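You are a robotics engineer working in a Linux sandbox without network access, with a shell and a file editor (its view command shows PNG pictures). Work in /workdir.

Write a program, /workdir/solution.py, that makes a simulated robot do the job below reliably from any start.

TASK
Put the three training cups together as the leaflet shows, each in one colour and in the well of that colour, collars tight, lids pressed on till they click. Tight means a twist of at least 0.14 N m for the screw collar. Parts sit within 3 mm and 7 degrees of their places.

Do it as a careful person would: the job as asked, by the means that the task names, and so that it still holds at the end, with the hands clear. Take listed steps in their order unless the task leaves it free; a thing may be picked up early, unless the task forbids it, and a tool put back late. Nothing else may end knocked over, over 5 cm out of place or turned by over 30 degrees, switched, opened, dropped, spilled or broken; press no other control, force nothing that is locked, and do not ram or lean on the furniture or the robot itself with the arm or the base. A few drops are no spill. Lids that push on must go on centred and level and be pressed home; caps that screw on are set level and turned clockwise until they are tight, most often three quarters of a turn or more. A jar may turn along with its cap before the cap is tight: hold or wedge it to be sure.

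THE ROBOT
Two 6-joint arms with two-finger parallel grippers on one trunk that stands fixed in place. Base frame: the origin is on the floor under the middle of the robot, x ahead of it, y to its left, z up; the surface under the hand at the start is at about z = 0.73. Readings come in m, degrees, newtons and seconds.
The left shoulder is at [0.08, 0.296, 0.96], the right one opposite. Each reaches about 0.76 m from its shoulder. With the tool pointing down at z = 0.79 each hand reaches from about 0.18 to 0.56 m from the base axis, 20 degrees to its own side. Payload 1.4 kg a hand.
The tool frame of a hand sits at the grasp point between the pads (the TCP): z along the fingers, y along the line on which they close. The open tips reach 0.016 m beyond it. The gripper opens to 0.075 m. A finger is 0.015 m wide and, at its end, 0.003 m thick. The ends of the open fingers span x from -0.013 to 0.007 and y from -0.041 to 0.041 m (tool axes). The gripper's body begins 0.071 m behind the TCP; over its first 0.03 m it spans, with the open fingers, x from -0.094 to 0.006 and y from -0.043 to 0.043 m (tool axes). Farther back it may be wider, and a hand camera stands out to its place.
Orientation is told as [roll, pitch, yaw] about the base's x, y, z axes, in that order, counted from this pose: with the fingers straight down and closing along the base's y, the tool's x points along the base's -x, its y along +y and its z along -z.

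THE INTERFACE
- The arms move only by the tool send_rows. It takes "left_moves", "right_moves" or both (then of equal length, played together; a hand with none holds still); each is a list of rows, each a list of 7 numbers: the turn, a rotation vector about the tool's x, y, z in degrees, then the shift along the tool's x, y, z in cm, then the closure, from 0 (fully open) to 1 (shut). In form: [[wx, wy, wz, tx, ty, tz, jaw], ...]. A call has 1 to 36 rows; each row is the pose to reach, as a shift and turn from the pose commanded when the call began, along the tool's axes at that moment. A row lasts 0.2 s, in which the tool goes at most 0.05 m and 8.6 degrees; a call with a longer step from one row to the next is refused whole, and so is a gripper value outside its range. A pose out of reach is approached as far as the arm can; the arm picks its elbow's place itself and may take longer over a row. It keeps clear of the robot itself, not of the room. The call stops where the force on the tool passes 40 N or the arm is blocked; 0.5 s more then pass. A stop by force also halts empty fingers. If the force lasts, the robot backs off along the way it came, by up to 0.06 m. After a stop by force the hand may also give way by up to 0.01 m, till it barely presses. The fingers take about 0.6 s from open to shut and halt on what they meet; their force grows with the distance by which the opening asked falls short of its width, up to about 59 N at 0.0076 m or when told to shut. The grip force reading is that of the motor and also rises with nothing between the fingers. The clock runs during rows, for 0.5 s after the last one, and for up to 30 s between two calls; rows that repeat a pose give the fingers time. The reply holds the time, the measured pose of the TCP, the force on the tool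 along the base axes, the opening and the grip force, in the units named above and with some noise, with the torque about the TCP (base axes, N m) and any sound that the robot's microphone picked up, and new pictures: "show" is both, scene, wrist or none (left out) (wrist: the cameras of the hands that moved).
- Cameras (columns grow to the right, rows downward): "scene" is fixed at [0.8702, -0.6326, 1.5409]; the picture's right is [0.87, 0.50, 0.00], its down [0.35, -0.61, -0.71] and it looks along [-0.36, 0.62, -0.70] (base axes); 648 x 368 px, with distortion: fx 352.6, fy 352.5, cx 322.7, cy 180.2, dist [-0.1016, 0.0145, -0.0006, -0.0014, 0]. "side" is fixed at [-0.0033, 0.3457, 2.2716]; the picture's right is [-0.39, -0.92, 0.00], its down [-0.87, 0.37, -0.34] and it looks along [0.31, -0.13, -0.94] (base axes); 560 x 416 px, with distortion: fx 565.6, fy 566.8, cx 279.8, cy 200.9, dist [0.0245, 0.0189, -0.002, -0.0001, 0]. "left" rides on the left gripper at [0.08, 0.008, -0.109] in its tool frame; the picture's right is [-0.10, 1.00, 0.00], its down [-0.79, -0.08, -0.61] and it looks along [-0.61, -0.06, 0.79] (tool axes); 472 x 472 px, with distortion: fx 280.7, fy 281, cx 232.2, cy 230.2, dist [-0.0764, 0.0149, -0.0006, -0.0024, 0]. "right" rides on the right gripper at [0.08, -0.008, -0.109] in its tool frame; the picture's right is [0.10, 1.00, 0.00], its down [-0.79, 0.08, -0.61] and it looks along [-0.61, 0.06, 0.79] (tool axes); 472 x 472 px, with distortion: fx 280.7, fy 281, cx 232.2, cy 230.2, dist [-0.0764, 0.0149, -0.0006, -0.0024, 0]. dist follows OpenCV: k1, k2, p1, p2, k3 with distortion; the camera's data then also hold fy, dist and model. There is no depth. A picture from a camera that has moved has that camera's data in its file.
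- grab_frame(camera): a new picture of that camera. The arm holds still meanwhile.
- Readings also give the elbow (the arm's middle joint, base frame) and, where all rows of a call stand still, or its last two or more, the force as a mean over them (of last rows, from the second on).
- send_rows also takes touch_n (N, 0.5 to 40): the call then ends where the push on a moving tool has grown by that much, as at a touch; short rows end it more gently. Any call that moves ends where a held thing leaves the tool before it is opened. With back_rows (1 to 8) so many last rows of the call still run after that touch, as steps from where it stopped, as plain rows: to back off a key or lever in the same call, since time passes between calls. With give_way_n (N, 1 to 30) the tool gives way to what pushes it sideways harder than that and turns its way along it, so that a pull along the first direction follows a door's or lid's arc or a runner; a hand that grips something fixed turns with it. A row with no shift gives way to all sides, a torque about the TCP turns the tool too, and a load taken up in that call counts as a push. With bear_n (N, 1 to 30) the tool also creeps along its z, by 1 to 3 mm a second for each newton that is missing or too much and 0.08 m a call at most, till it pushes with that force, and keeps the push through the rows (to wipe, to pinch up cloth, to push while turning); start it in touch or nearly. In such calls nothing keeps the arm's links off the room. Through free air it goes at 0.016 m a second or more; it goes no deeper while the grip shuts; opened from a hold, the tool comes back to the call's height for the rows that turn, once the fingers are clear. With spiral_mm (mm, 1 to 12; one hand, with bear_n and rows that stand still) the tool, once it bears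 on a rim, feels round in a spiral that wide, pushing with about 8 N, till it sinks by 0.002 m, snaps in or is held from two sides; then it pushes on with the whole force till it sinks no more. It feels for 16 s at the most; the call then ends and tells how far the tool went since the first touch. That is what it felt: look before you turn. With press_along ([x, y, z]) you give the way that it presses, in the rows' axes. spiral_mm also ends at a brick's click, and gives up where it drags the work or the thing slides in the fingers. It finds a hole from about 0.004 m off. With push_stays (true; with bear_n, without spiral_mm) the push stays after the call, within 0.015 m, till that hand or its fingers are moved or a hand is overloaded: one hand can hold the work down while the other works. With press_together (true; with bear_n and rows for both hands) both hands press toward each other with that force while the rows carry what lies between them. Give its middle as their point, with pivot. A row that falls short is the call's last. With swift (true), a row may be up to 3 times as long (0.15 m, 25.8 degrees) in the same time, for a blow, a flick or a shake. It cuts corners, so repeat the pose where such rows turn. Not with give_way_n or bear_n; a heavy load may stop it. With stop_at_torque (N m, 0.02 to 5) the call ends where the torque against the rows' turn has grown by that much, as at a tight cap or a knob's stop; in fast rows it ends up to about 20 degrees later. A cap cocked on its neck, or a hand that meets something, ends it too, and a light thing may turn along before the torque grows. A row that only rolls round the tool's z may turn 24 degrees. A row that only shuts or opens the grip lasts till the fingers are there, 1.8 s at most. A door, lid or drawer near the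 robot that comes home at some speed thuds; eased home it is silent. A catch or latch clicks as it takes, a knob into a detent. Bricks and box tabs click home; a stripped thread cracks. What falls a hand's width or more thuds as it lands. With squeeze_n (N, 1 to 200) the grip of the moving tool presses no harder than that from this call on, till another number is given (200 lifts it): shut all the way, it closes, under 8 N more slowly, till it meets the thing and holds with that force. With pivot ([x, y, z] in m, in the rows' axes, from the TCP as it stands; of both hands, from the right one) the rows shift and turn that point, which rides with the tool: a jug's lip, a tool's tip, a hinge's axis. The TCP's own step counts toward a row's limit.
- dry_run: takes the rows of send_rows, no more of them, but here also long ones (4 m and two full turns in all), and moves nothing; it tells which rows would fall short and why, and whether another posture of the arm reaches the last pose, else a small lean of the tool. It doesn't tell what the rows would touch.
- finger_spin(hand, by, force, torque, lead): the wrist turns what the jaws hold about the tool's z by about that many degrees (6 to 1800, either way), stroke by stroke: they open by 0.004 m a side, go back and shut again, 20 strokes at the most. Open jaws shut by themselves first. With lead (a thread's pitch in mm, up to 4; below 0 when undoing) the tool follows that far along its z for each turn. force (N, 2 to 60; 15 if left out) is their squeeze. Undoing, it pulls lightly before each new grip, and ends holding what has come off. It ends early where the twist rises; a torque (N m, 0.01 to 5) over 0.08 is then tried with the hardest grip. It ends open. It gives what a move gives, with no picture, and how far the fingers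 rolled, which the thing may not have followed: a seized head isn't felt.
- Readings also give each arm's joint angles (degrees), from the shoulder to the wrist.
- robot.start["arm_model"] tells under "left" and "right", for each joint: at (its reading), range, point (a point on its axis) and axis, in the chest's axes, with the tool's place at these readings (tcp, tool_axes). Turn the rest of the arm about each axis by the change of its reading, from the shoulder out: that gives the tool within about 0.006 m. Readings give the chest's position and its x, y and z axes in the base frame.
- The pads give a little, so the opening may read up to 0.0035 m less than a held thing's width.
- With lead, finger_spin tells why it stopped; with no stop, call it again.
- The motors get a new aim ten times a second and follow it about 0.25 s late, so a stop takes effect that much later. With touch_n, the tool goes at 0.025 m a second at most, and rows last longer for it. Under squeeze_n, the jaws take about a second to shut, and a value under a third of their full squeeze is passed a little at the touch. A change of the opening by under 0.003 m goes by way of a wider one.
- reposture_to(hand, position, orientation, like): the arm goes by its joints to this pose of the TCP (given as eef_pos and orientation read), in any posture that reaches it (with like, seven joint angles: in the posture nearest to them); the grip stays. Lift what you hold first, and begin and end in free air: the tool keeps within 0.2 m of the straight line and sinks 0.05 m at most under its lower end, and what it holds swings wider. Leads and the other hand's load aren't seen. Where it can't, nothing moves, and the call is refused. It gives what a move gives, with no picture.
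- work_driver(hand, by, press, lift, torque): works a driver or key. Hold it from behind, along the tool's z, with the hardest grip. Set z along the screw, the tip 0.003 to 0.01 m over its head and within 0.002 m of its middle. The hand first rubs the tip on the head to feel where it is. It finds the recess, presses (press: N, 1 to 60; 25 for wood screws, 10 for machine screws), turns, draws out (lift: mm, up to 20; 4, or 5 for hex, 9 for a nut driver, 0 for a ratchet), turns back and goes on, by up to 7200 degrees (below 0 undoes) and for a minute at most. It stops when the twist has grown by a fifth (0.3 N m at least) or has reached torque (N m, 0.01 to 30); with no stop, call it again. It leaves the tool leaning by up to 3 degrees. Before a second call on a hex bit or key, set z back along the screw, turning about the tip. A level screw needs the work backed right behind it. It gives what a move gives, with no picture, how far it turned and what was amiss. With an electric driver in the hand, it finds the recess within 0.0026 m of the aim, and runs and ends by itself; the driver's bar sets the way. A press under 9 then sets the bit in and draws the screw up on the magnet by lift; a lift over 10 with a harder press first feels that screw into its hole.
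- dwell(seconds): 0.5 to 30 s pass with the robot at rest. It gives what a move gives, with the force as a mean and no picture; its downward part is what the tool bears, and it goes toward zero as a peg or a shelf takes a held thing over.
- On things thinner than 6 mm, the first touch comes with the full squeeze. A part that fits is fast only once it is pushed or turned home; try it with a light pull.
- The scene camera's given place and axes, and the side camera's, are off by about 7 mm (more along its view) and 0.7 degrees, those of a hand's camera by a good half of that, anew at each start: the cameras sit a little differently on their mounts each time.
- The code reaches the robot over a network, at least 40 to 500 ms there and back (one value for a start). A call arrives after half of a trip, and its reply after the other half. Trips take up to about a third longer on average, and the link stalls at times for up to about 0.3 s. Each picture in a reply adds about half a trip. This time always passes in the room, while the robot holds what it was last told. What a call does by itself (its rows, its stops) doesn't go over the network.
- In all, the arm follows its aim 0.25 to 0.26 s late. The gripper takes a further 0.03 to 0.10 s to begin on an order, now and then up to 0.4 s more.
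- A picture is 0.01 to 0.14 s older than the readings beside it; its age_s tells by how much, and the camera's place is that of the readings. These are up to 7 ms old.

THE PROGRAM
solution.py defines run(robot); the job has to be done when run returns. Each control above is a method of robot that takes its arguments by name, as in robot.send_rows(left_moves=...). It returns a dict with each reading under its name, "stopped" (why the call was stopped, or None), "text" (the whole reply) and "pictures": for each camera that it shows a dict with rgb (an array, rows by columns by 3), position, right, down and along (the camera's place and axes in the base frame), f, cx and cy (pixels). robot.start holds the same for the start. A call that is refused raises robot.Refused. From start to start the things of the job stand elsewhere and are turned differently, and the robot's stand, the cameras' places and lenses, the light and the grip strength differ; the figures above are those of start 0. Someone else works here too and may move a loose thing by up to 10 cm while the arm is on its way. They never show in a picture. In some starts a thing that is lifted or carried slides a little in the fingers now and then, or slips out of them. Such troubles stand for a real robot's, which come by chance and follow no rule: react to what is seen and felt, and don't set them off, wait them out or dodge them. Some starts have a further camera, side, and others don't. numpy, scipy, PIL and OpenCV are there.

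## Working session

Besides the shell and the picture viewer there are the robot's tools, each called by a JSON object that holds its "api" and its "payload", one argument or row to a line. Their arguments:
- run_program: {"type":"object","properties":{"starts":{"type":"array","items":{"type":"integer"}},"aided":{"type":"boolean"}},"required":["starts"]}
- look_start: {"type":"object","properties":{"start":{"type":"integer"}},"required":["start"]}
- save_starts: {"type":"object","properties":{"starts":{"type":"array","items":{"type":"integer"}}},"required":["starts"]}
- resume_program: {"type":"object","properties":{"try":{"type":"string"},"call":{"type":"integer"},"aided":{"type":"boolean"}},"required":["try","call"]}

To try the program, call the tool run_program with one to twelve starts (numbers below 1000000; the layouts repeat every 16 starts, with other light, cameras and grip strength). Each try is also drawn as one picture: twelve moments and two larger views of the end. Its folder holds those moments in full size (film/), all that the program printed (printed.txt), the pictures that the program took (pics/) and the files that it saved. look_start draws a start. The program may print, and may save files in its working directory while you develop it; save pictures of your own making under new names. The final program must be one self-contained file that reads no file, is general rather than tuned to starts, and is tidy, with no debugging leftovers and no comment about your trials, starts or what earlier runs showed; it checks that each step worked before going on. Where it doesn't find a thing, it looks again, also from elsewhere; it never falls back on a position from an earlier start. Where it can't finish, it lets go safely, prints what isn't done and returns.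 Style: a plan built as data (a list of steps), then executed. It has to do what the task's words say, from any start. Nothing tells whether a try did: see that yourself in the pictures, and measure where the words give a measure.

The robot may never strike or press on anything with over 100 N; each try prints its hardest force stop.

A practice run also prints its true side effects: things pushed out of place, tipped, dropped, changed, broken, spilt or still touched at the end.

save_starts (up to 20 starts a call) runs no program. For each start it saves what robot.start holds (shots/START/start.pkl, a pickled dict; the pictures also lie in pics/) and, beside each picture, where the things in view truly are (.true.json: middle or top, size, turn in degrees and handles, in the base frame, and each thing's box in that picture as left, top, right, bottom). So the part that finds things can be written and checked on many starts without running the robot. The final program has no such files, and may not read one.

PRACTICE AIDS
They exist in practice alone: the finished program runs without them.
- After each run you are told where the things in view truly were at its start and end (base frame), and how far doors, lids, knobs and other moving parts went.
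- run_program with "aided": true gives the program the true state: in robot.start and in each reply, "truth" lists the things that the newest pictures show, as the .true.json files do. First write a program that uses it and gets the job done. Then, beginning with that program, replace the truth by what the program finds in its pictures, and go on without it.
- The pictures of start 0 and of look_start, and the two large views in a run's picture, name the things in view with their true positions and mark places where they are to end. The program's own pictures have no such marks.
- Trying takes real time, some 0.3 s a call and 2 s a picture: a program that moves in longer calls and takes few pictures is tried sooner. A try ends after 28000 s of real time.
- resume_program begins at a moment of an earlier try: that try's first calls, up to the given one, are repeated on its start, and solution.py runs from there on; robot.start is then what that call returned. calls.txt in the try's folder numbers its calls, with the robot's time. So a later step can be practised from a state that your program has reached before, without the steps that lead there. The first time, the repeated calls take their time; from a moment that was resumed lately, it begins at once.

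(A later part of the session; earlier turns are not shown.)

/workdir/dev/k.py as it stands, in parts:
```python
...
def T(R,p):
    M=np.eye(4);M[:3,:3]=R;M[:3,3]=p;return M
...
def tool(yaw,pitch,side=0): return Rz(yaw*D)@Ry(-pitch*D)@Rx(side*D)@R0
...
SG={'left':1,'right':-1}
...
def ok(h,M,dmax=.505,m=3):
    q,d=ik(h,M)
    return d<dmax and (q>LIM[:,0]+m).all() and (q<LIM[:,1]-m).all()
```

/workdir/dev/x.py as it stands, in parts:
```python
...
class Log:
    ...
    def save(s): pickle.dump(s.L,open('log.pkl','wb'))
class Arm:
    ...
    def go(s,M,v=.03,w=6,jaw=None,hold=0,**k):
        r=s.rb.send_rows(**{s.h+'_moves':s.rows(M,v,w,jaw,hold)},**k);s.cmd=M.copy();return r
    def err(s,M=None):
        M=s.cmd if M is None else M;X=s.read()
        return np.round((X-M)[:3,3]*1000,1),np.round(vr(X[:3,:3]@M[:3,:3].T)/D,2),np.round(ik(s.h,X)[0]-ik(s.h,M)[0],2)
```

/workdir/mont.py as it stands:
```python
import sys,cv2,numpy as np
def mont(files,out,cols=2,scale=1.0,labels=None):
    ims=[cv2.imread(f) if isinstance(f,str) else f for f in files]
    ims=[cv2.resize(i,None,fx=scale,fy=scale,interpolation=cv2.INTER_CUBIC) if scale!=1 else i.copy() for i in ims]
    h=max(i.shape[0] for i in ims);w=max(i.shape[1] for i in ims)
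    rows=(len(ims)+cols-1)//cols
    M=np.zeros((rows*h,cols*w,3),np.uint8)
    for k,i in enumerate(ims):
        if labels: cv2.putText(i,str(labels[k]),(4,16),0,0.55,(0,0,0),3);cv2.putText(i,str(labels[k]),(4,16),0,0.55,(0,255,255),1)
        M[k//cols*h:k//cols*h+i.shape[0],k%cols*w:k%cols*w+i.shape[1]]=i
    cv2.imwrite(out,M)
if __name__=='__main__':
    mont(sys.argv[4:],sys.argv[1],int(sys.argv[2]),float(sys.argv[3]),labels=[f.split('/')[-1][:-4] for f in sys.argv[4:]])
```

```bash
cd /workdir; ls runs/003_start0 runs/003_start0/pics | head -20; head -c 4500 runs/003_start0/printed.txt | cut -c1-700; head -5 runs/003_start0/calls.txt | cut -c1-200
```

```text
runs/003_start0:
calls.txt
film
film.png
log.pkl
pics
printed.txt
solution.py

runs/003_start0/pics:
000_left.json
000_left.png
000_right.json
000_right.png
000_scene.json
000_scene.png
000_side.json
000_side.png
001_left.json
001_left.png
/workdir/runs/003_start0 ['Refused', 'start']
time_s: 1.9
left_eef_pos: [0.3951, 0.2492, 0.9204]
left_orientation: [-0.1, -0.1, 0.2]
left_contact_force: [-1.3, -0.3, -0.2]
left_wrist_torque: [0.03, 0.03, 0.03]
left_gripper_width: 0.0749
left_grip_force: 0.2
left_joint angles: [7.6, 25.3, 0.0, 87.2, 67.4, 89.9, 7.8]
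left_elbow: [0.1912, 0.2826, 1.1965]
right_eef_pos: [0.2987, -0.4016, 0.9621]
right_orientation: [-0.4, 0.4, -0.1]
right_contact_force: [0.7, -0.2, 0.3]
right_wrist_torque: [0.03, 0.02, -0.01]
right_gripper_width: 0.0749
right_grip_force: 0.0
right_joint angles: [-19.5, 6.5, 0.0, 101.8, 71.9, 90.5, -19.4]
right_elbow: [0.1088, -0.3147, 1.2217]
left joints allow a turn about the tool's z of: [130.0, -110.0]
chest position: [0.0, 0.0, 0.9599]
chest axes: [[1.0, 0.0, 0.0], [0.0, 1.0, 0.0], [0.0, 0.0, 1.0]]
dict_keys(['stopped', 'text', 'time_s', 'left_eef_pos', 'left_orientation', 'left_contact_force', 'left_wrist_torque', 'left_gripper_width', 'left_grip_force', 'left_joint angles', 'left_elbow', 'right_eef_pos', 'right_orientation', 'right_contact_force', 'right_wrist_torque', 'right_gripper_width', 'right_grip_force', 'right_joint angles', 'right_elbow', "left joints allow a turn about the tool's z of", 'chest position', 'chest axes', 'truth', 'pictures'])
[{'name': 'training cup', 'centre': [0.405, 0.454, 0.79], 'size': [0.052, 0.052, 0.098], 'yaw': -77.0, 'tilt': 0, 'foot_top_z': [0.741, 0.839]}, {'name': 'handle ring', 'centre': [0.656, -0.068, 0.764], 'size': [0.057, 0.112, 0.059], 'yaw': -144.0, 'tilt': 7, 'foot_top_z': [0.728, 0.8]}, {'name': 'drinking spout', 'centre': [0.367, -0.252, 0.749], 'size': [0.042, 0.042, 0.038], 'yaw': 122.0, 'tilt': 0, 'foot_top_z': [0.73, 0.768]}, {'name': 'training cup', 'centre': [0.343, 0.296, 0.779], 'size': [0.052, 0.052, 0.098], 'yaw': 71.0, 'tilt': 0, 'foot_top_z': [0.73, 0.828]}, {'name': 'handle ring', 'centre': [0.578, 0.271, 0.77], 'size': [0.057, 0.112, 0.059], 'yaw': -17.0, 'tilt': 0, 'foot_top
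left (0.4, 0.25, 0.92, 0, 0) True None [-4.9 -0.8  0.4] [-0.1 -0.1  0.2] [ 0.15 -1.2   1.64 -0.56 -0.09  0.35] [-1.3, -0.3, -0.2] [0.03, 0.03, 0.03] 1.9
left (0.45, 0.15, 0.9, -20, 10) True None [-3.7  0.9  0.2] [-0.02  0.22  0.38] [ 0.01 -0.71  1.09 -0.18 -0.03  0.41] [-2.6, 0.7, 0.0] [0.01, 0.01, 0.01] 3.8
left (0.45, 0.05, 0.88, -30, 15) True None [-1.9  0.7  3.1] [-0.25  0.15 -0.18] [-0.05 -0.63  0.36  0.26 -0.34 -0.15] [-2.3, 2.2, -0.5] [-0.02, -0.03, 0.0] 5.7
left (0.5, 0.05, 0.88, -30, 30) True None [-2.4  0.8 -6. ] [0.42 0.91 0.45] [0.07 0.62 0.05 0.33 0.18 0.5 ] [2.9, -1.0, -0.8] [0.0, 0.01, 0.01] 7.4
left (0.55, 0.0, 0.9, -35, 35) True None [0.9 2.  5.6] [-0.16 -0.37  0.36] [-0.18 -0.64  0.04  0.19  0.14  0.11] [-1.8, 1.6, -0.8] [-0.03, -0.02, 0.0] 9.1
left (0.45, 0.0, 0.9, -70, 20) True None [ 0.1  3.2 -9.8] [0.93 0.95 0.5 ] [-0.24  1.17  0.02  0.09  0.25  0.21] [0.1, 0.6, -0.8] [-0.02, 
1 1.9 s send_rows
2 3.8 s send_rows
3 5.7 s send_rows
4 7.4 s send_rows
5 9.1 s send_rows
```

```bash
cd /workdir; ls runs/003_start0/pics | tr '\n' ' '; python3 mont.py v/a.png 4 1 runs/003_start0/pics/0{01,02,03,04,05,06,08,09,10,11,12,13}_left.png;  python3 mont.py v/b.png 4 1 runs/003_start0/pics/0{15,16,17,18,19,20,21,22,24,25,26,27}_right.png; tail -n +27 runs/003_start0/printed.txt | head -10 | cut -c1-200
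```

```text
000_left.json 000_left.png 000_right.json 000_right.png 000_scene.json 000_scene.png 000_side.json 000_side.png 001_left.json 001_left.png 002_left.json 002_left.png 003_left.json 003_left.png 005_left.json 005_left.png 006_left.json 006_left.png 007_left.json 007_left.png 009_left.json 009_left.png 010_left.json 010_left.png 012_left.json 012_left.png 013_left.json 013_left.png 014_left.json 014_left.png 016_left.json 016_left.png 017_left.json 017_left.png 018_left.json 018_left.png 020_right.json 020_right.png 021_right.json 021_right.png 022_right.json 022_right.png 024_right.json 024_right.png 025_right.json 025_right.png 026_right.json 026_right.png 028_right.json 028_right.png 029_right.json 029_right.png 030_right.json 030_right.png 032_right.json 032_right.png 033_right.json 033_right.png 035_right.json 035_right.png 036_right.json 036_right.png 037_right.json 037_right.png left (0.5, 0.05, 0.88, -30, 30) True None [-2.4  0.8 -6. ] [0.42 0.91 0.45] [0.07 0.62 0.05 0.33 0.18 0.5 ] [2.9, -1.0, -0.8] [0.0, 0.01, 0.01] 7.4
left (0.55, 0.0, 0.9, -35, 35) True None [0.9 2.  5.6] [-0.16 -0.37  0.36] [-0.18 -0.64  0.04  0.19  0.14  0.11] [-1.8, 1.6, -0.8] [-0.03, -0.02, 0.0] 9.1
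left (0.45, 0.0, 0.9, -70, 20) True None [ 0.1  3.2 -9.8] [0.93 0.95 0.5 ] [-0.24  1.17  0.02  0.09  0.25  0.21] [0.1, 0.6, -0.8] [-0.02, -0.01, 0.05] 11.6
left (0.45, 0.1, 0.9, 20, 20) True None [-2.  -2.  -5.3] [ 0.1   0.57 -0.5 ] [ 0.28  0.51  0.35 -0.37 -0.23 -0.18] [0.4, -1.4, 0.2] [-0.01, 0.01, -0.02] 15.7
left (0.55, 0.25, 0.9, 0, 20) True None [-1.3 -0.2  4.1] [ 0.38 -0.7   0.44] [ 0.22 -1.17  1.17 -0.64  0.65  0.46] [-4.1, 0.5, -0.9] [0.0, -0.04, 0.01] 18.1
left (0.6, 0.3, 0.92, 0, 35) True None [-1.4  0.2 -7.4] [0.33 1.1  0.13] [ 0.1   0.89 -0.23  0.44  0.4   0.  ] [2.1, 0.3, -0.2] [0.04, 0.02, 0.04] 19.8
left (0.5, 0.4, 0.93, 10, 10) True None [ 0.7 -0.4  3.3] [ 0.12 -0.69  0.1 ] [ 0.05 -0.68  0.41 -0.43 -0.    0.16] [-1.3, 0.2, -0.2] [0.01, -0.03, -0.01] 21.9
left (0.4, 0.35, 0.92, 0, -10) True None [ 0.8 -0.9 -3.7] [-0.49  0.4   0.49] [-0.11  0.76 -0.25 -0.05 -0.5   0.29] [1.6, 0.8, -0.1] [0.01, -0.02, 0.04] 23.8
left (0.32, 0.28, 0.9, 0, -20) True None [-1.   1.4 -2.6] [ 0.19  0.6  -0.37] [-0.05  0.53  0.13 -0.04  0.29 -0.34] [1.4, 0.5, -0.1] [0.02, 0.01, 0.02] 25.7
left (0.32, 0.17, 0.86, -20, 0) True None [-0.5 -1.  -2.2] [-0.23  0.83 -0.1 ] [-0.08  0.79 -0.41  0.26 -0.57 -0.18] [2.1, -0.4, -0.4] [0.0, -0.01, -0.04] 27.8[ WARN:0@0.096] global loadsave.cpp:275 findDecoder imread_('runs/003_start0/pics/004_left.png'): can't open/read file: check file path/integrity
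[ WARN:0@0.135] global loadsave.cpp:275 findDecoder imread_('runs/003_start0/pics/008_left.png'): can't open/read file: check file path/integrity
[ WARN:0@0.165] global loadsave.cpp:275 findDecoder imread_('runs/003_start0/pics/011_left.png'): can't open/read file: check file path/integrity
Traceback (most recent call last):
  File "/workdir/mont.py", line 13, in <module>
    mont(sys.argv[4:],sys.argv[1],int(sys.argv[2]),float(sys.argv[3]),labels=[f.split('/')[-1][:-4] for f in sys.argv[4:]])
    ~~~~^^^^^^^^^^^^^^^^^^^^^^^^^^^^^^^^^^^^^^^^^^^^^^^^^^^^^^^^^^^^^^^^^^^^^^^^^^^^^^^^^^^^^^^^^^^^^^^^^^^^^^^^^^^^^^^^^^^
  File "/workdir/mont.py", line 4, in mont
    ims=[cv2.resize(i,None,fx=scale,fy=scale,interpolation=cv2.INTER_CUBIC) if scale!=1 else i.copy() for i in ims]
                                                                                             ^^^^^^
AttributeError: 'NoneType' object has no attribute 'copy'
[ WARN:0@0.020] global loadsave.cpp:275 findDecoder imread_('runs/003_start0/pics/015_right.png'): can't open/read file: check file path/integrity
[ WARN:0@0.020] global loadsave.cpp:275 findDecoder imread_('runs/003_start0/pics/016_right.png'): can't open/read file: check file path/integrity
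[ WARN:0@0.020] global loadsave.cpp:275 findDecoder imread_('runs/003_start0/pics/017_right.png'): can't open/read file: check file path/integrity
[ WARN:0@0.020] global loadsave.cpp:275 findDecoder imread_('runs/003_start0/pics/018_right.png'): can't open/read file: check file path/integrity
[ WARN:0@0.020] global loadsave.cpp:275 findDecoder imread_('runs/003_start0/pics/019_right.png'): can't open/read file: check file path/integrity
[ WARN:0@0.113] global loadsave.cpp:275 findDecoder imread_('runs/003_start0/pics/027_right.png'): can't open/read file: check file path/integrity
Traceback (most recent call last):
  File "/workdir/mont.py", line 13, in <module>
    mont(sys.argv[4:],sys.argv[1],int(sys.argv[2]),float(sys.argv[3]),labels=[f.split('/')[-1][:-4] for f in sys.argv[4:]])
    ~~~~^^^^^^^^^^^^^^^^^^^^^^^^^^^^^^^^^^^^^^^^^^^^^^^^^^^^^^^^^^^^^^^^^^^^^^^^^^^^^^^^^^^^^^^^^^^^^^^^^^^^^^^^^^^^^^^^^^^
  File "/workdir/mont.py", line 4, in mont
    ims=[cv2.resize(i,None,fx=scale,fy=scale,interpolation=cv2.INTER_CUBIC) if scale!=1 else i.copy() for i in ims]
                                                                                             ^^^^^^
AttributeError: 'NoneType' object has no attribute 'copy'
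```

View /workdir/v/a.png

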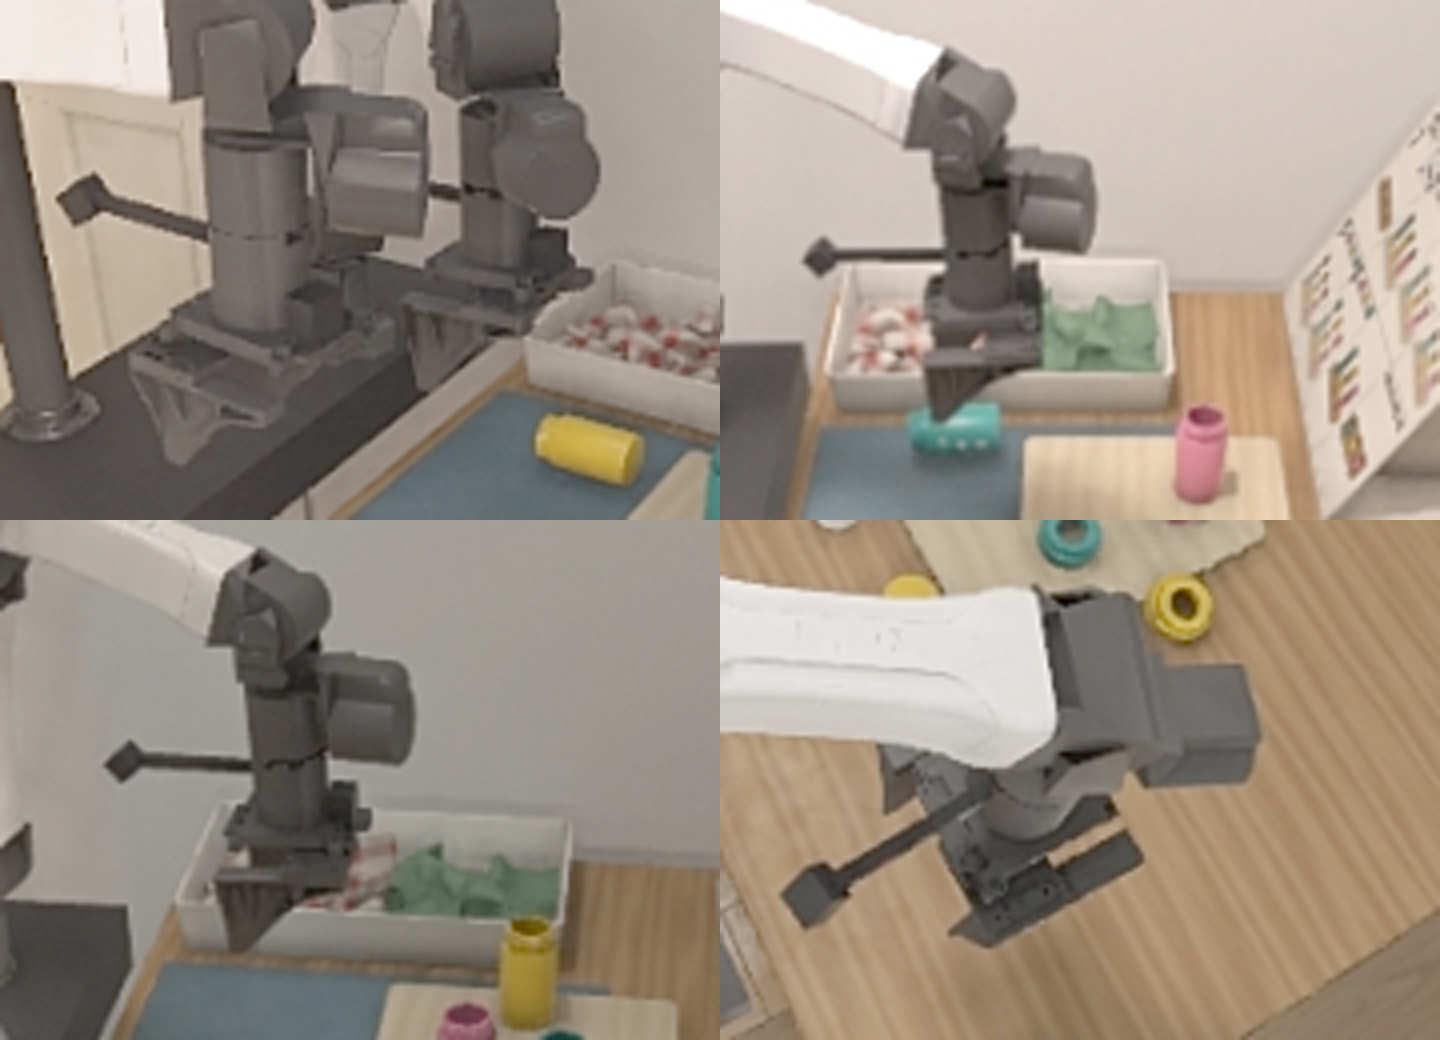

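View /workdir/v/b.png

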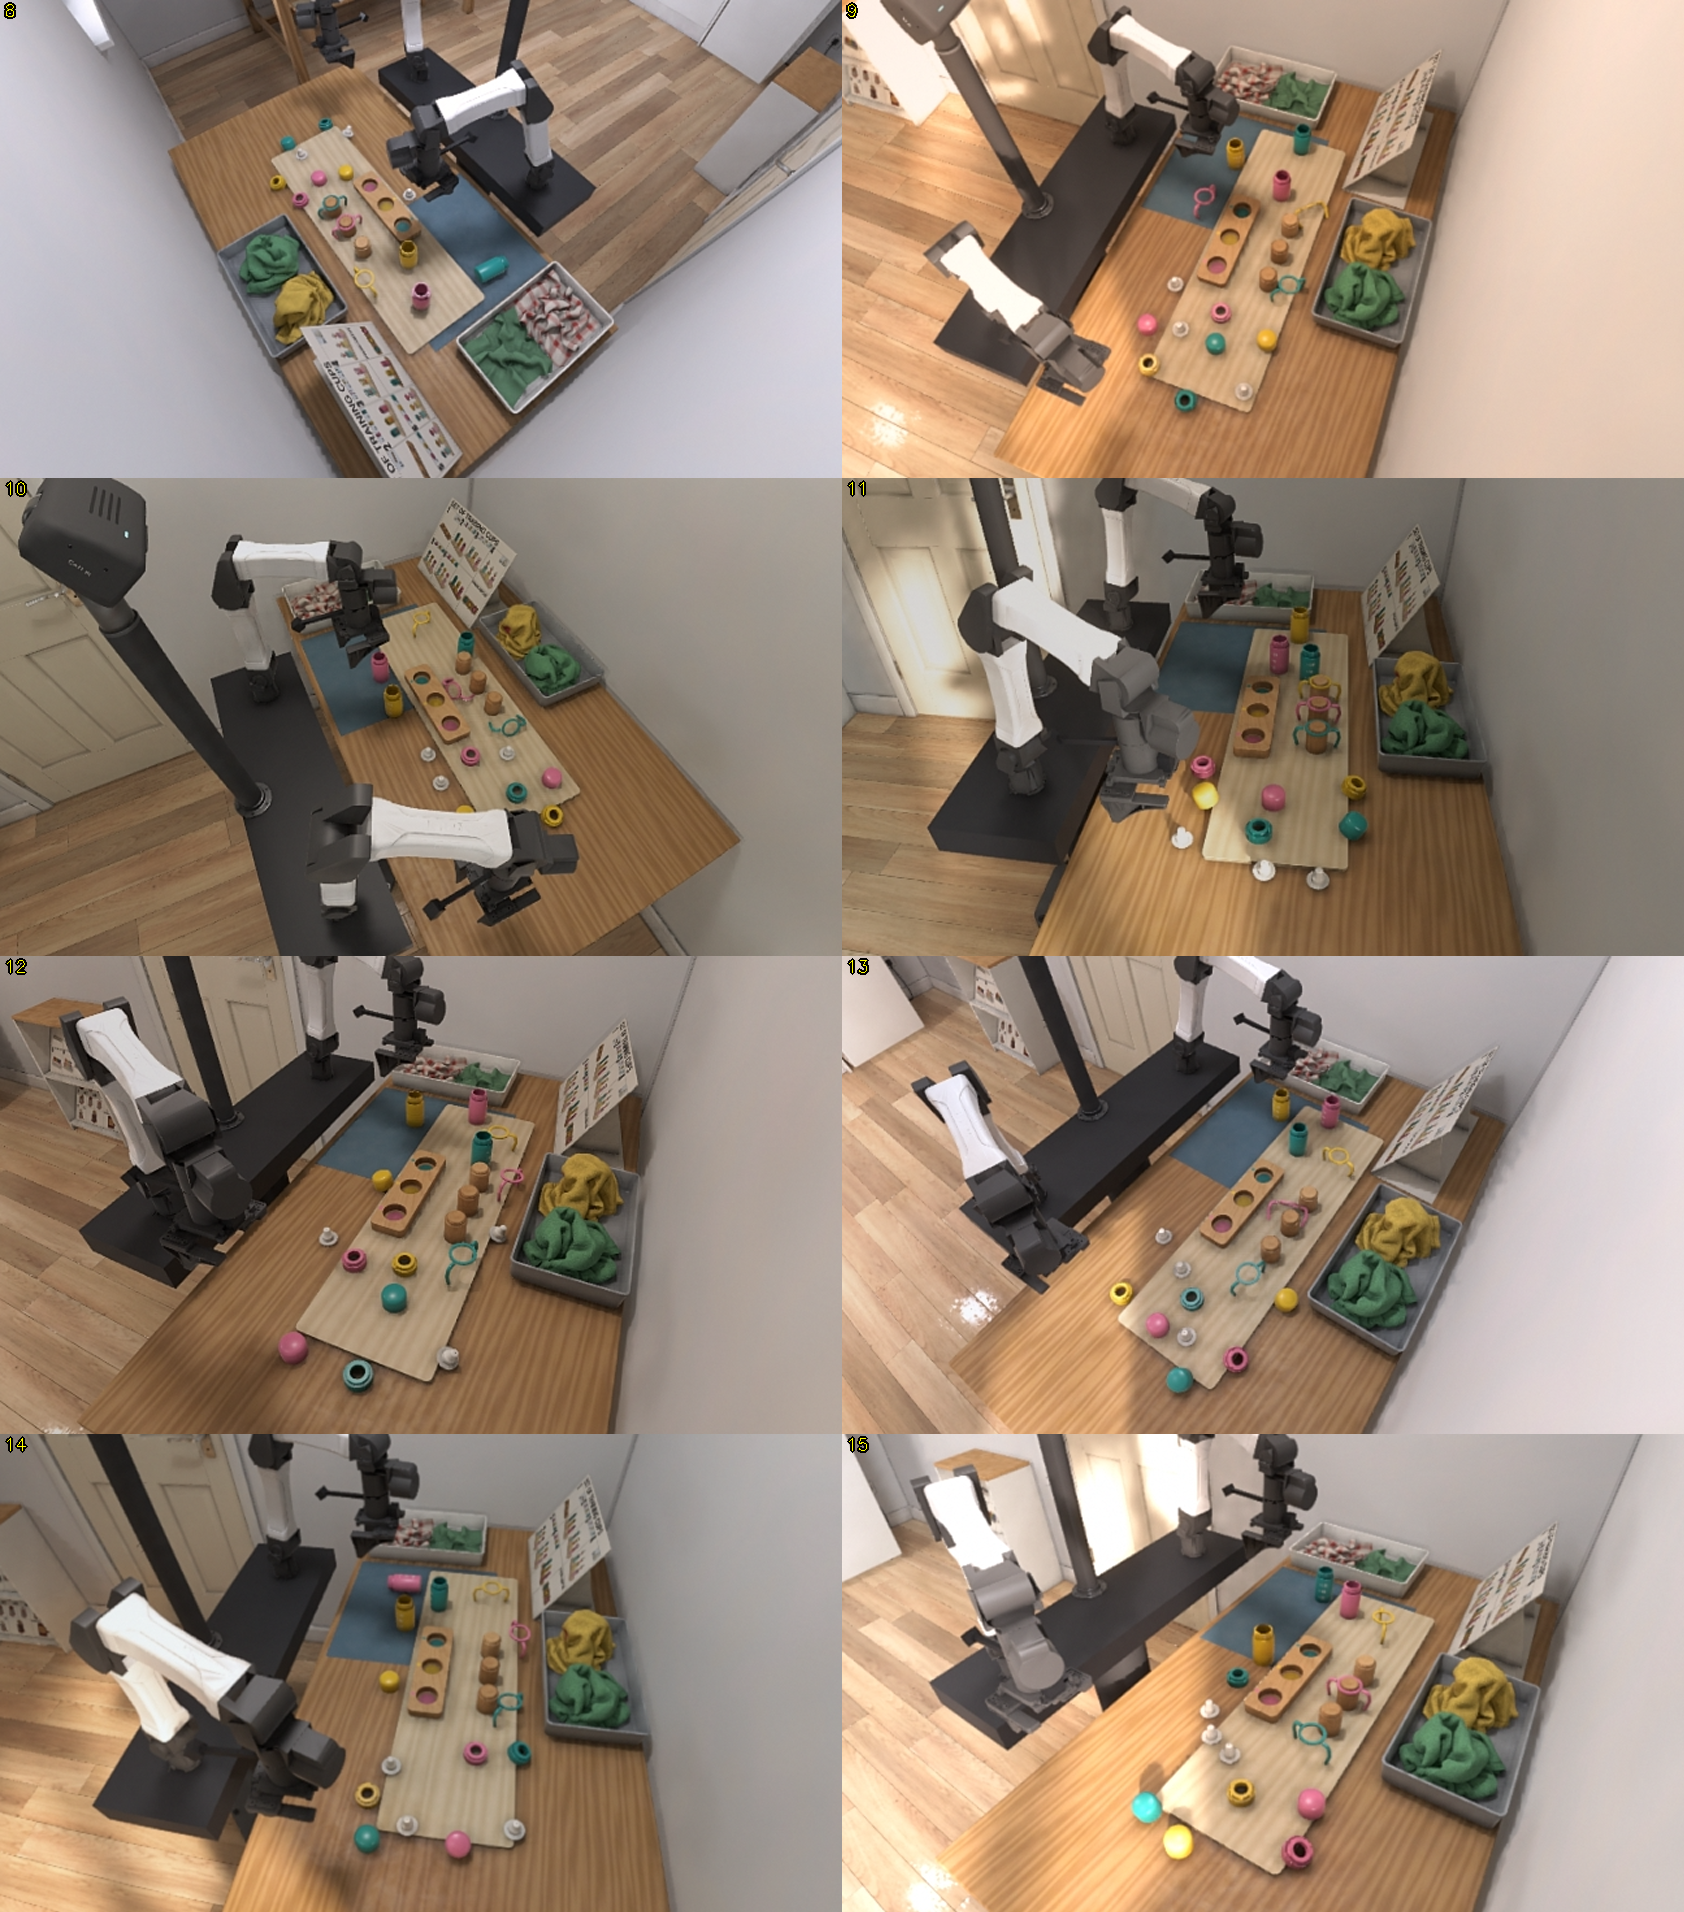

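```bash
cd /workdir; cat > lp.py <<'E'
import sys,pickle,glob,numpy as np,cv2
from mont import mont
def load(run):
    d=glob.glob(f'runs/{run}*')[0] if '/' not in run else run
    return pickle.load(open(d+'/log.pkl','rb'))
def pics(L,cam=None):
    return [(i,c,p) for i,(n,k,r) in enumerate(L) for c,p in r.get('pictures',{}).items() if cam is None or c in cam]
if __name__=='__main__':
    # lp.py run cams calls cols scale [crop x0,y0,x1,y1]
    L=load(sys.argv[1]);P=pics(L,sys.argv[2].split(','))
    a=sys.argv[3]
    if '-' in a: lo,hi=map(int,a.split('-'));P=[p for p in P if lo<=p[0]<=hi]
    elif a!='all': P=[p for p in P if p[0] in map(int,a.split(','))]
    b=list(map(int,sys.argv[6].split(','))) if len(sys.argv)>6 else [0,0,999,999]
    import os
    if os.path.exists('v/a.png'): os.remove('v/a.png')
    mont([np.ascontiguousarray(p['rgb'][b[1]:b[3],b[0]:b[2],::-1]) for _,_,p in P],'v/a.png',int(sys.argv[4]),float(sys.argv[5]),labels=[f'{i}{c[0:2]}' for i,c,_ in P])
E
python3 lp.py 003 left,right 2,3,4,5,8,10,12,13,15,16,17,18,20,22,26,27 4 1 0,0,472,380
```

```text
(no output)
```

View /workdir/v/a.png

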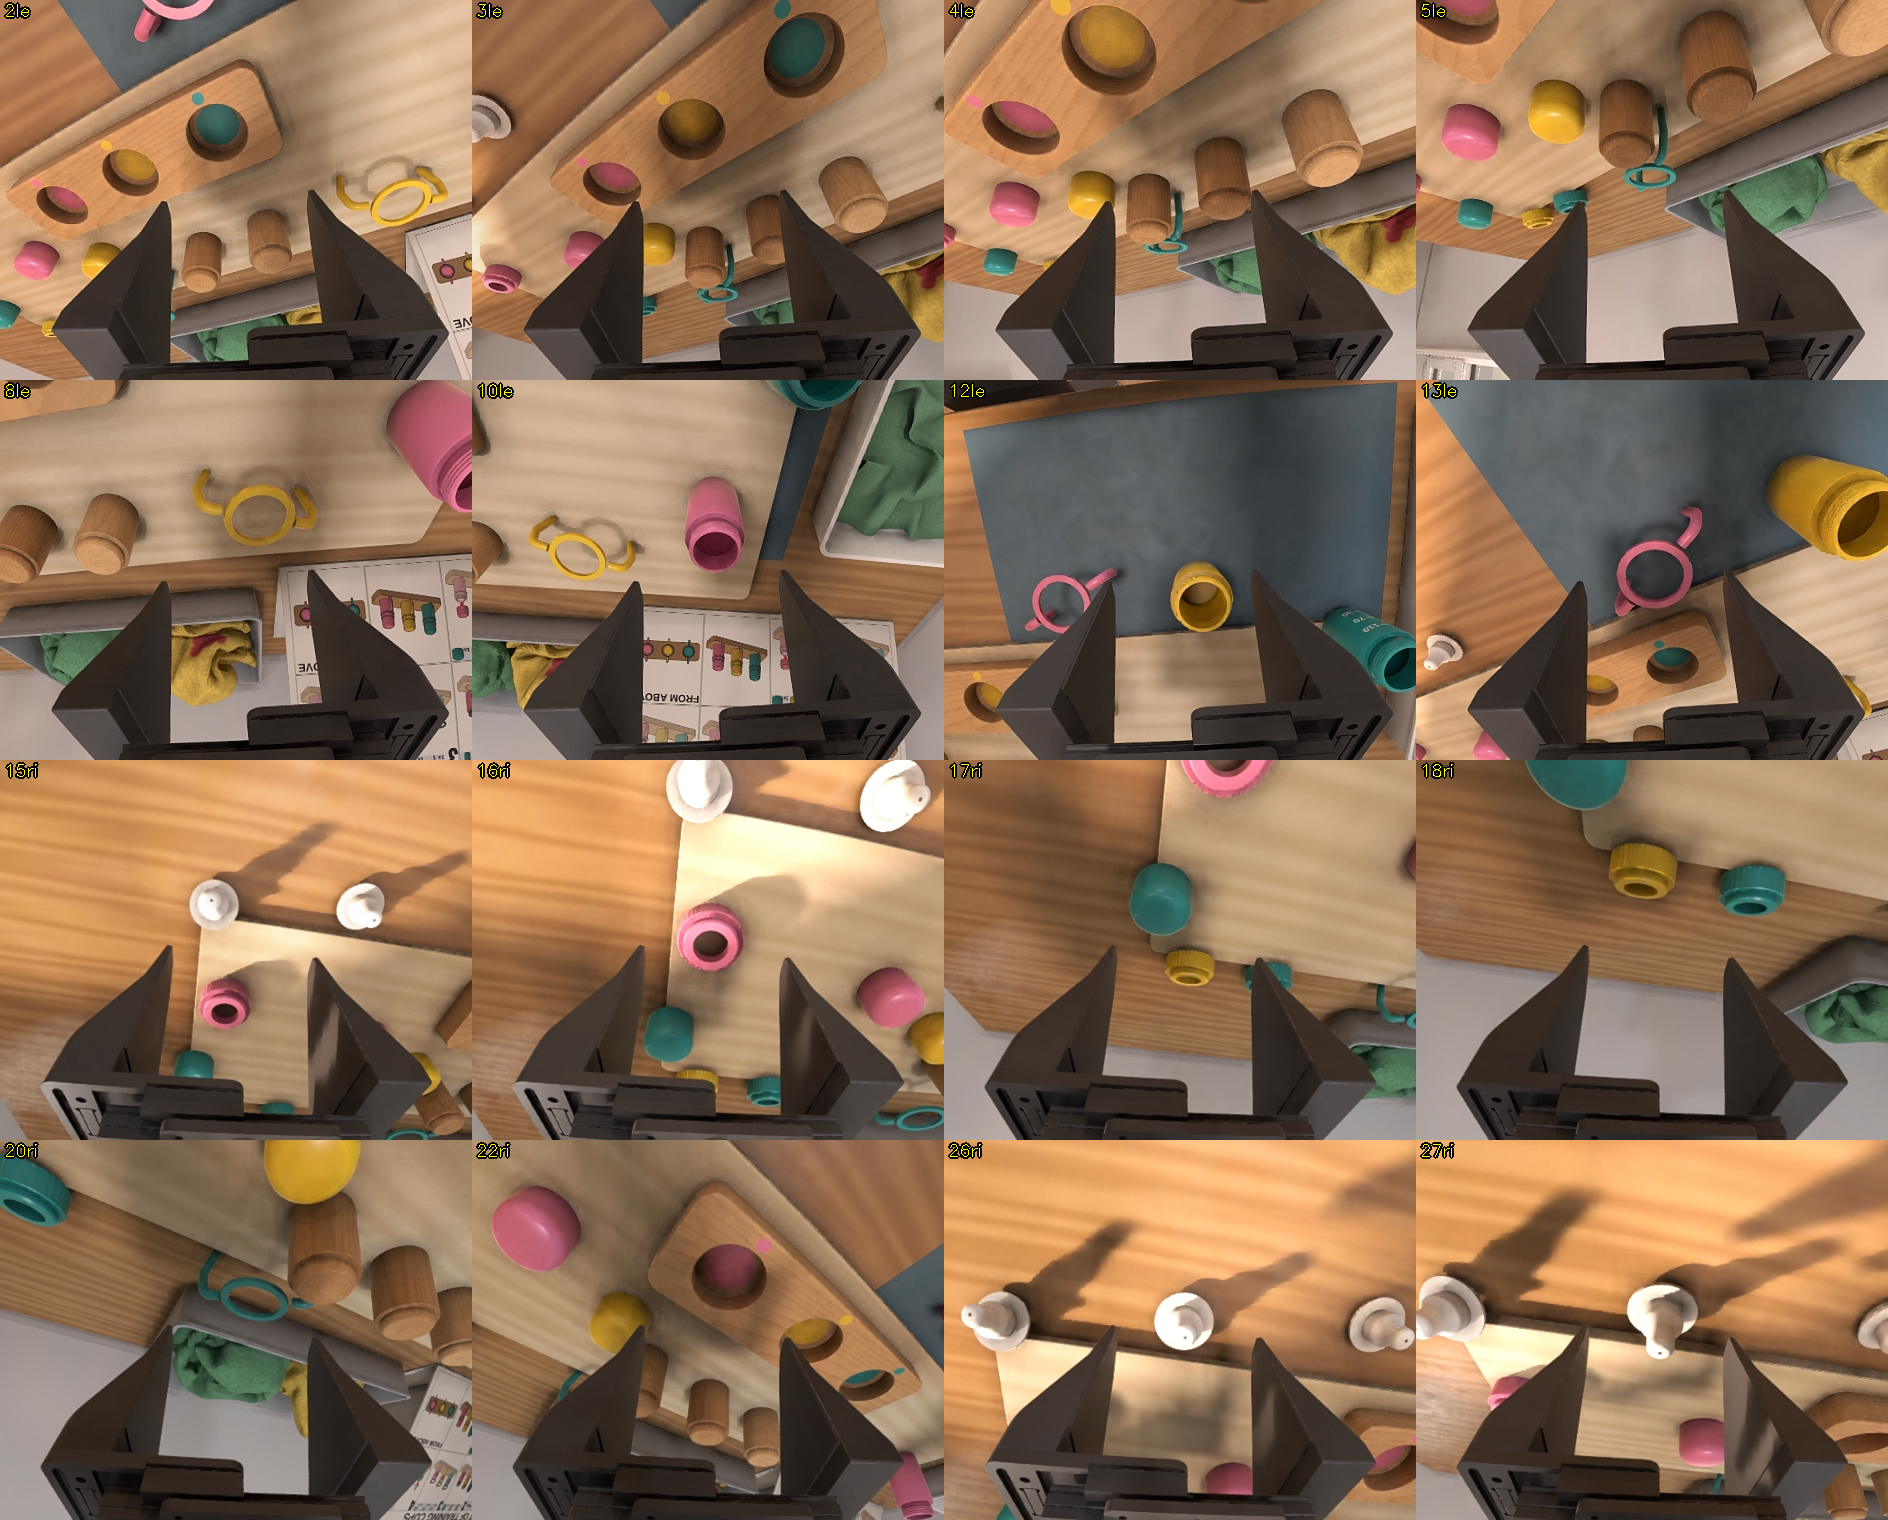

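```bash
cd /workdir; python3 -c "
from lp import *
L=load('003');P={i:p['rgb'][...,::-1] for i,c,p in pics(L) if i}
def c(i,x,y,w): return cv2.resize(np.ascontiguousarray(P[i][max(0,y-w):max(0,y-w)+2*w,min(472-2*w,max(0,x-w)):][:,:2*w]),(440,440),interpolation=cv2.INTER_CUBIC)
mont([c(13,410,125,66),c(10,243,145,55),c(8,255,130,70),c(13,243,185,65),c(16,238,178,42),c(18,335,130,42),c(17,217,140,45),c(27,245,178,48),c(3,330,50,65),c(4,150,45,70),c(20,255,145,65),c(4,378,138,58)],'v/a.png',4,1)
"
```

```text
(no output)
```

View /workdir/v/a.png

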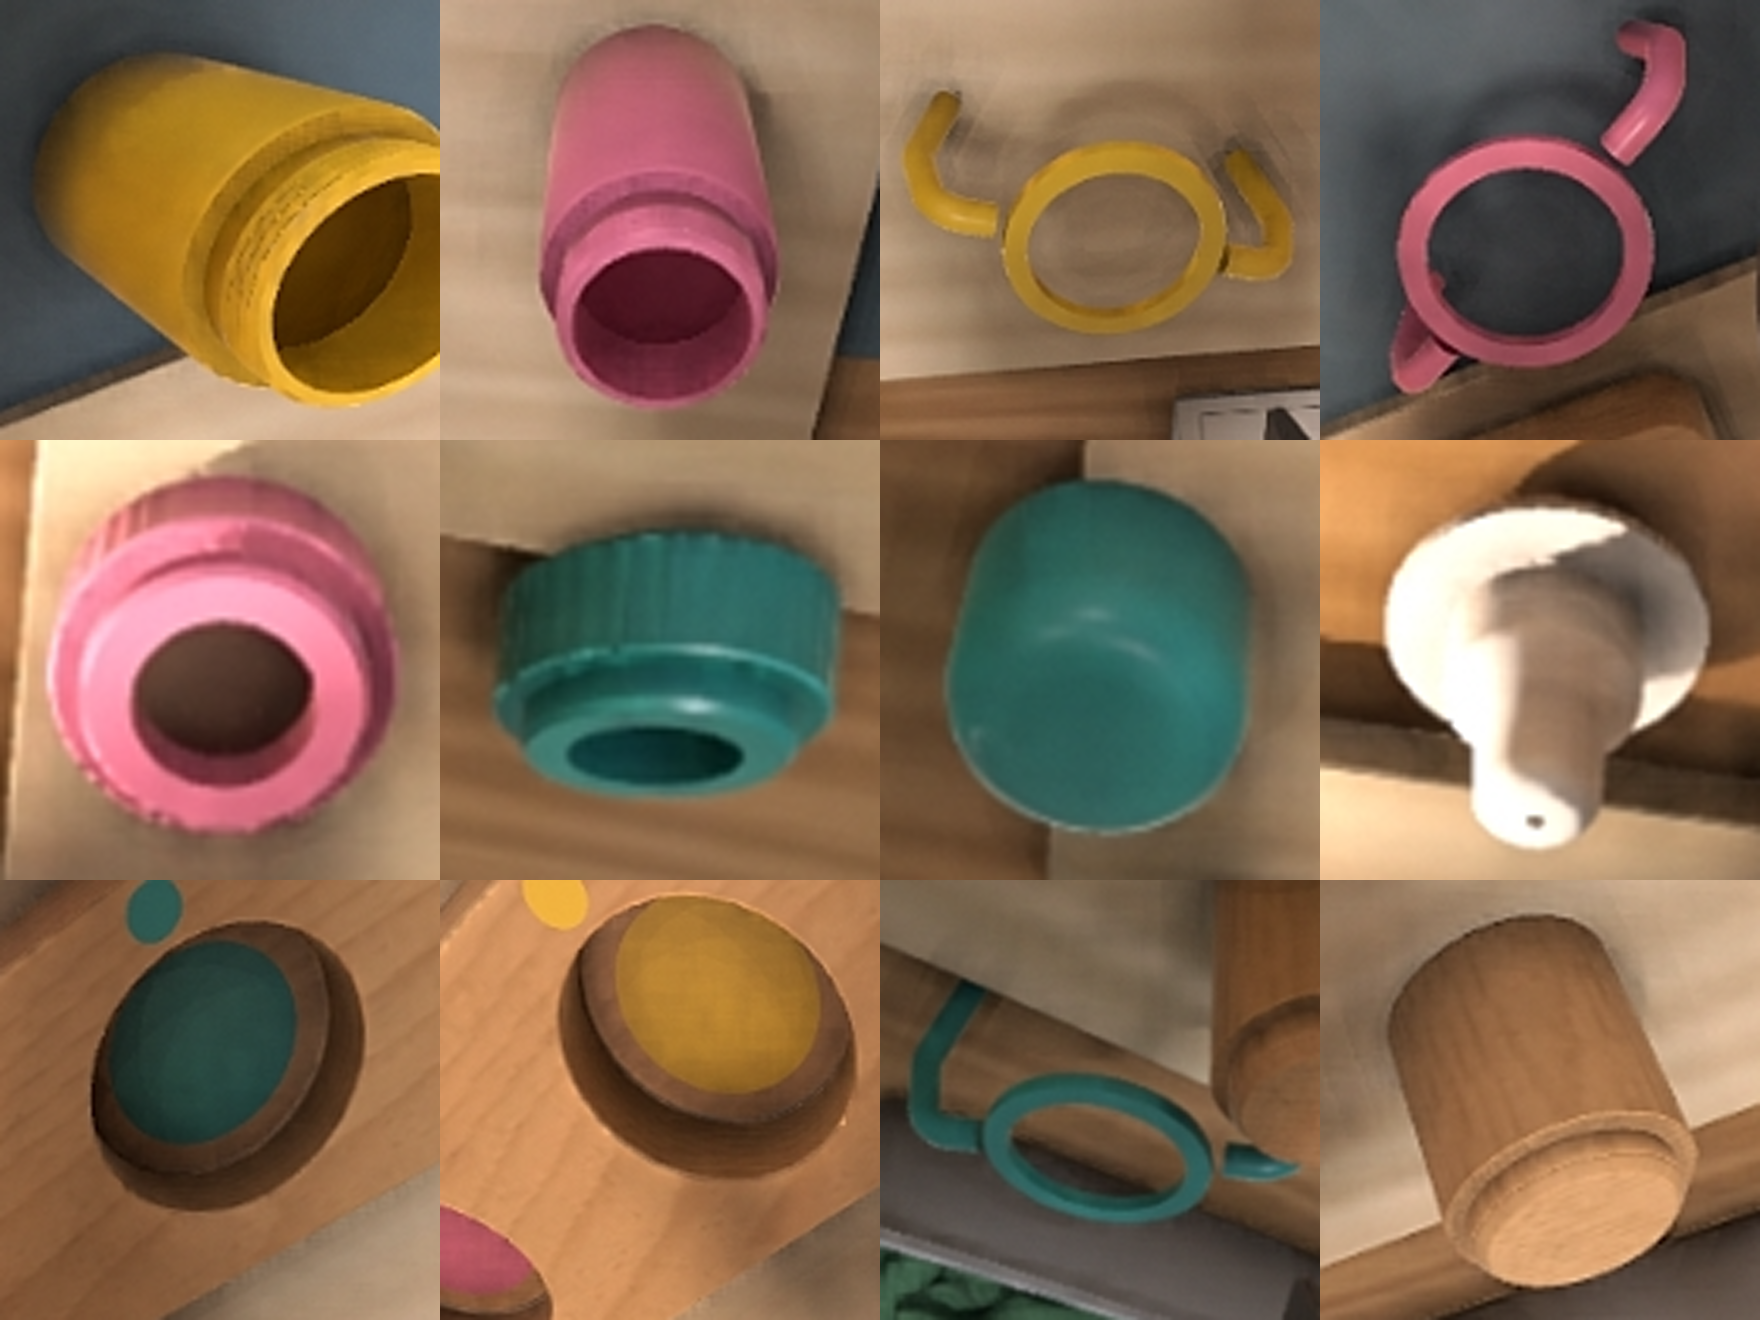

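```bash
cd /workdir
cat > solution.py <<'E'
import sys,os
sys.path.insert(0,'/workdir/dev')
from x import *
def run(robot):
    rb=Log(robot)
    try:
        L=Arm(rb,'left');R=Arm(rb,'right')
        tr=robot.start['truth']
        H=np.array([t['centre'] for t in tr if t['name']=='cup holder'][0])
        rng=np.random.default_rng(1)
        for A in (L,R):
            s=SG[A.h];home=T(tool(0,0),[.3,.33*s,.96])
        R.go(T(tool(0,0),[.3,-.36,.96]))
        for A in (L,R):
            s=SG[A.h];home=T(tool(0,0),[.3,.36*s,.96])
            for j in (.33,.66,1,0):
                r=A.go(home,jaw=j,hold=4,show='wrist')
            n=0
            while n<22:
                aim=np.array([rng.uniform(.42,.58),H[1]+rng.uniform(-.1,.1) if n%2 else s*rng.uniform(.15,.35),.76])
                az=math.degrees(math.atan2(aim[1]-.3*s,aim[0]-.06))
                Rm=tool(az+rng.uniform(-55,55),rng.uniform(-15,30),rng.uniform(-15,15))
                d=Rm@np.array([-.45,0,.89])
                z=rng.uniform(.88,.93)
                c=aim-d*((z-(Rm@[-.08,0,.109])[2]-.76)/-d[2])
                M=T(Rm,c-Rm@[.08,0,-.109])
                if not ok(A.h,M) or M[1,3]*s<-.1 or M[0,3]<.25 or c[2]<.9: continue
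                r=A.go(M,hold=2,show='wrist');n+=1
                print(A.h,np.round(M[:3,3],3),r['stopped'],*A.err(),r[A.h+'_contact_force'])
            A.go(home)
    finally: rb.save()
E
```

```text
(no output)
```

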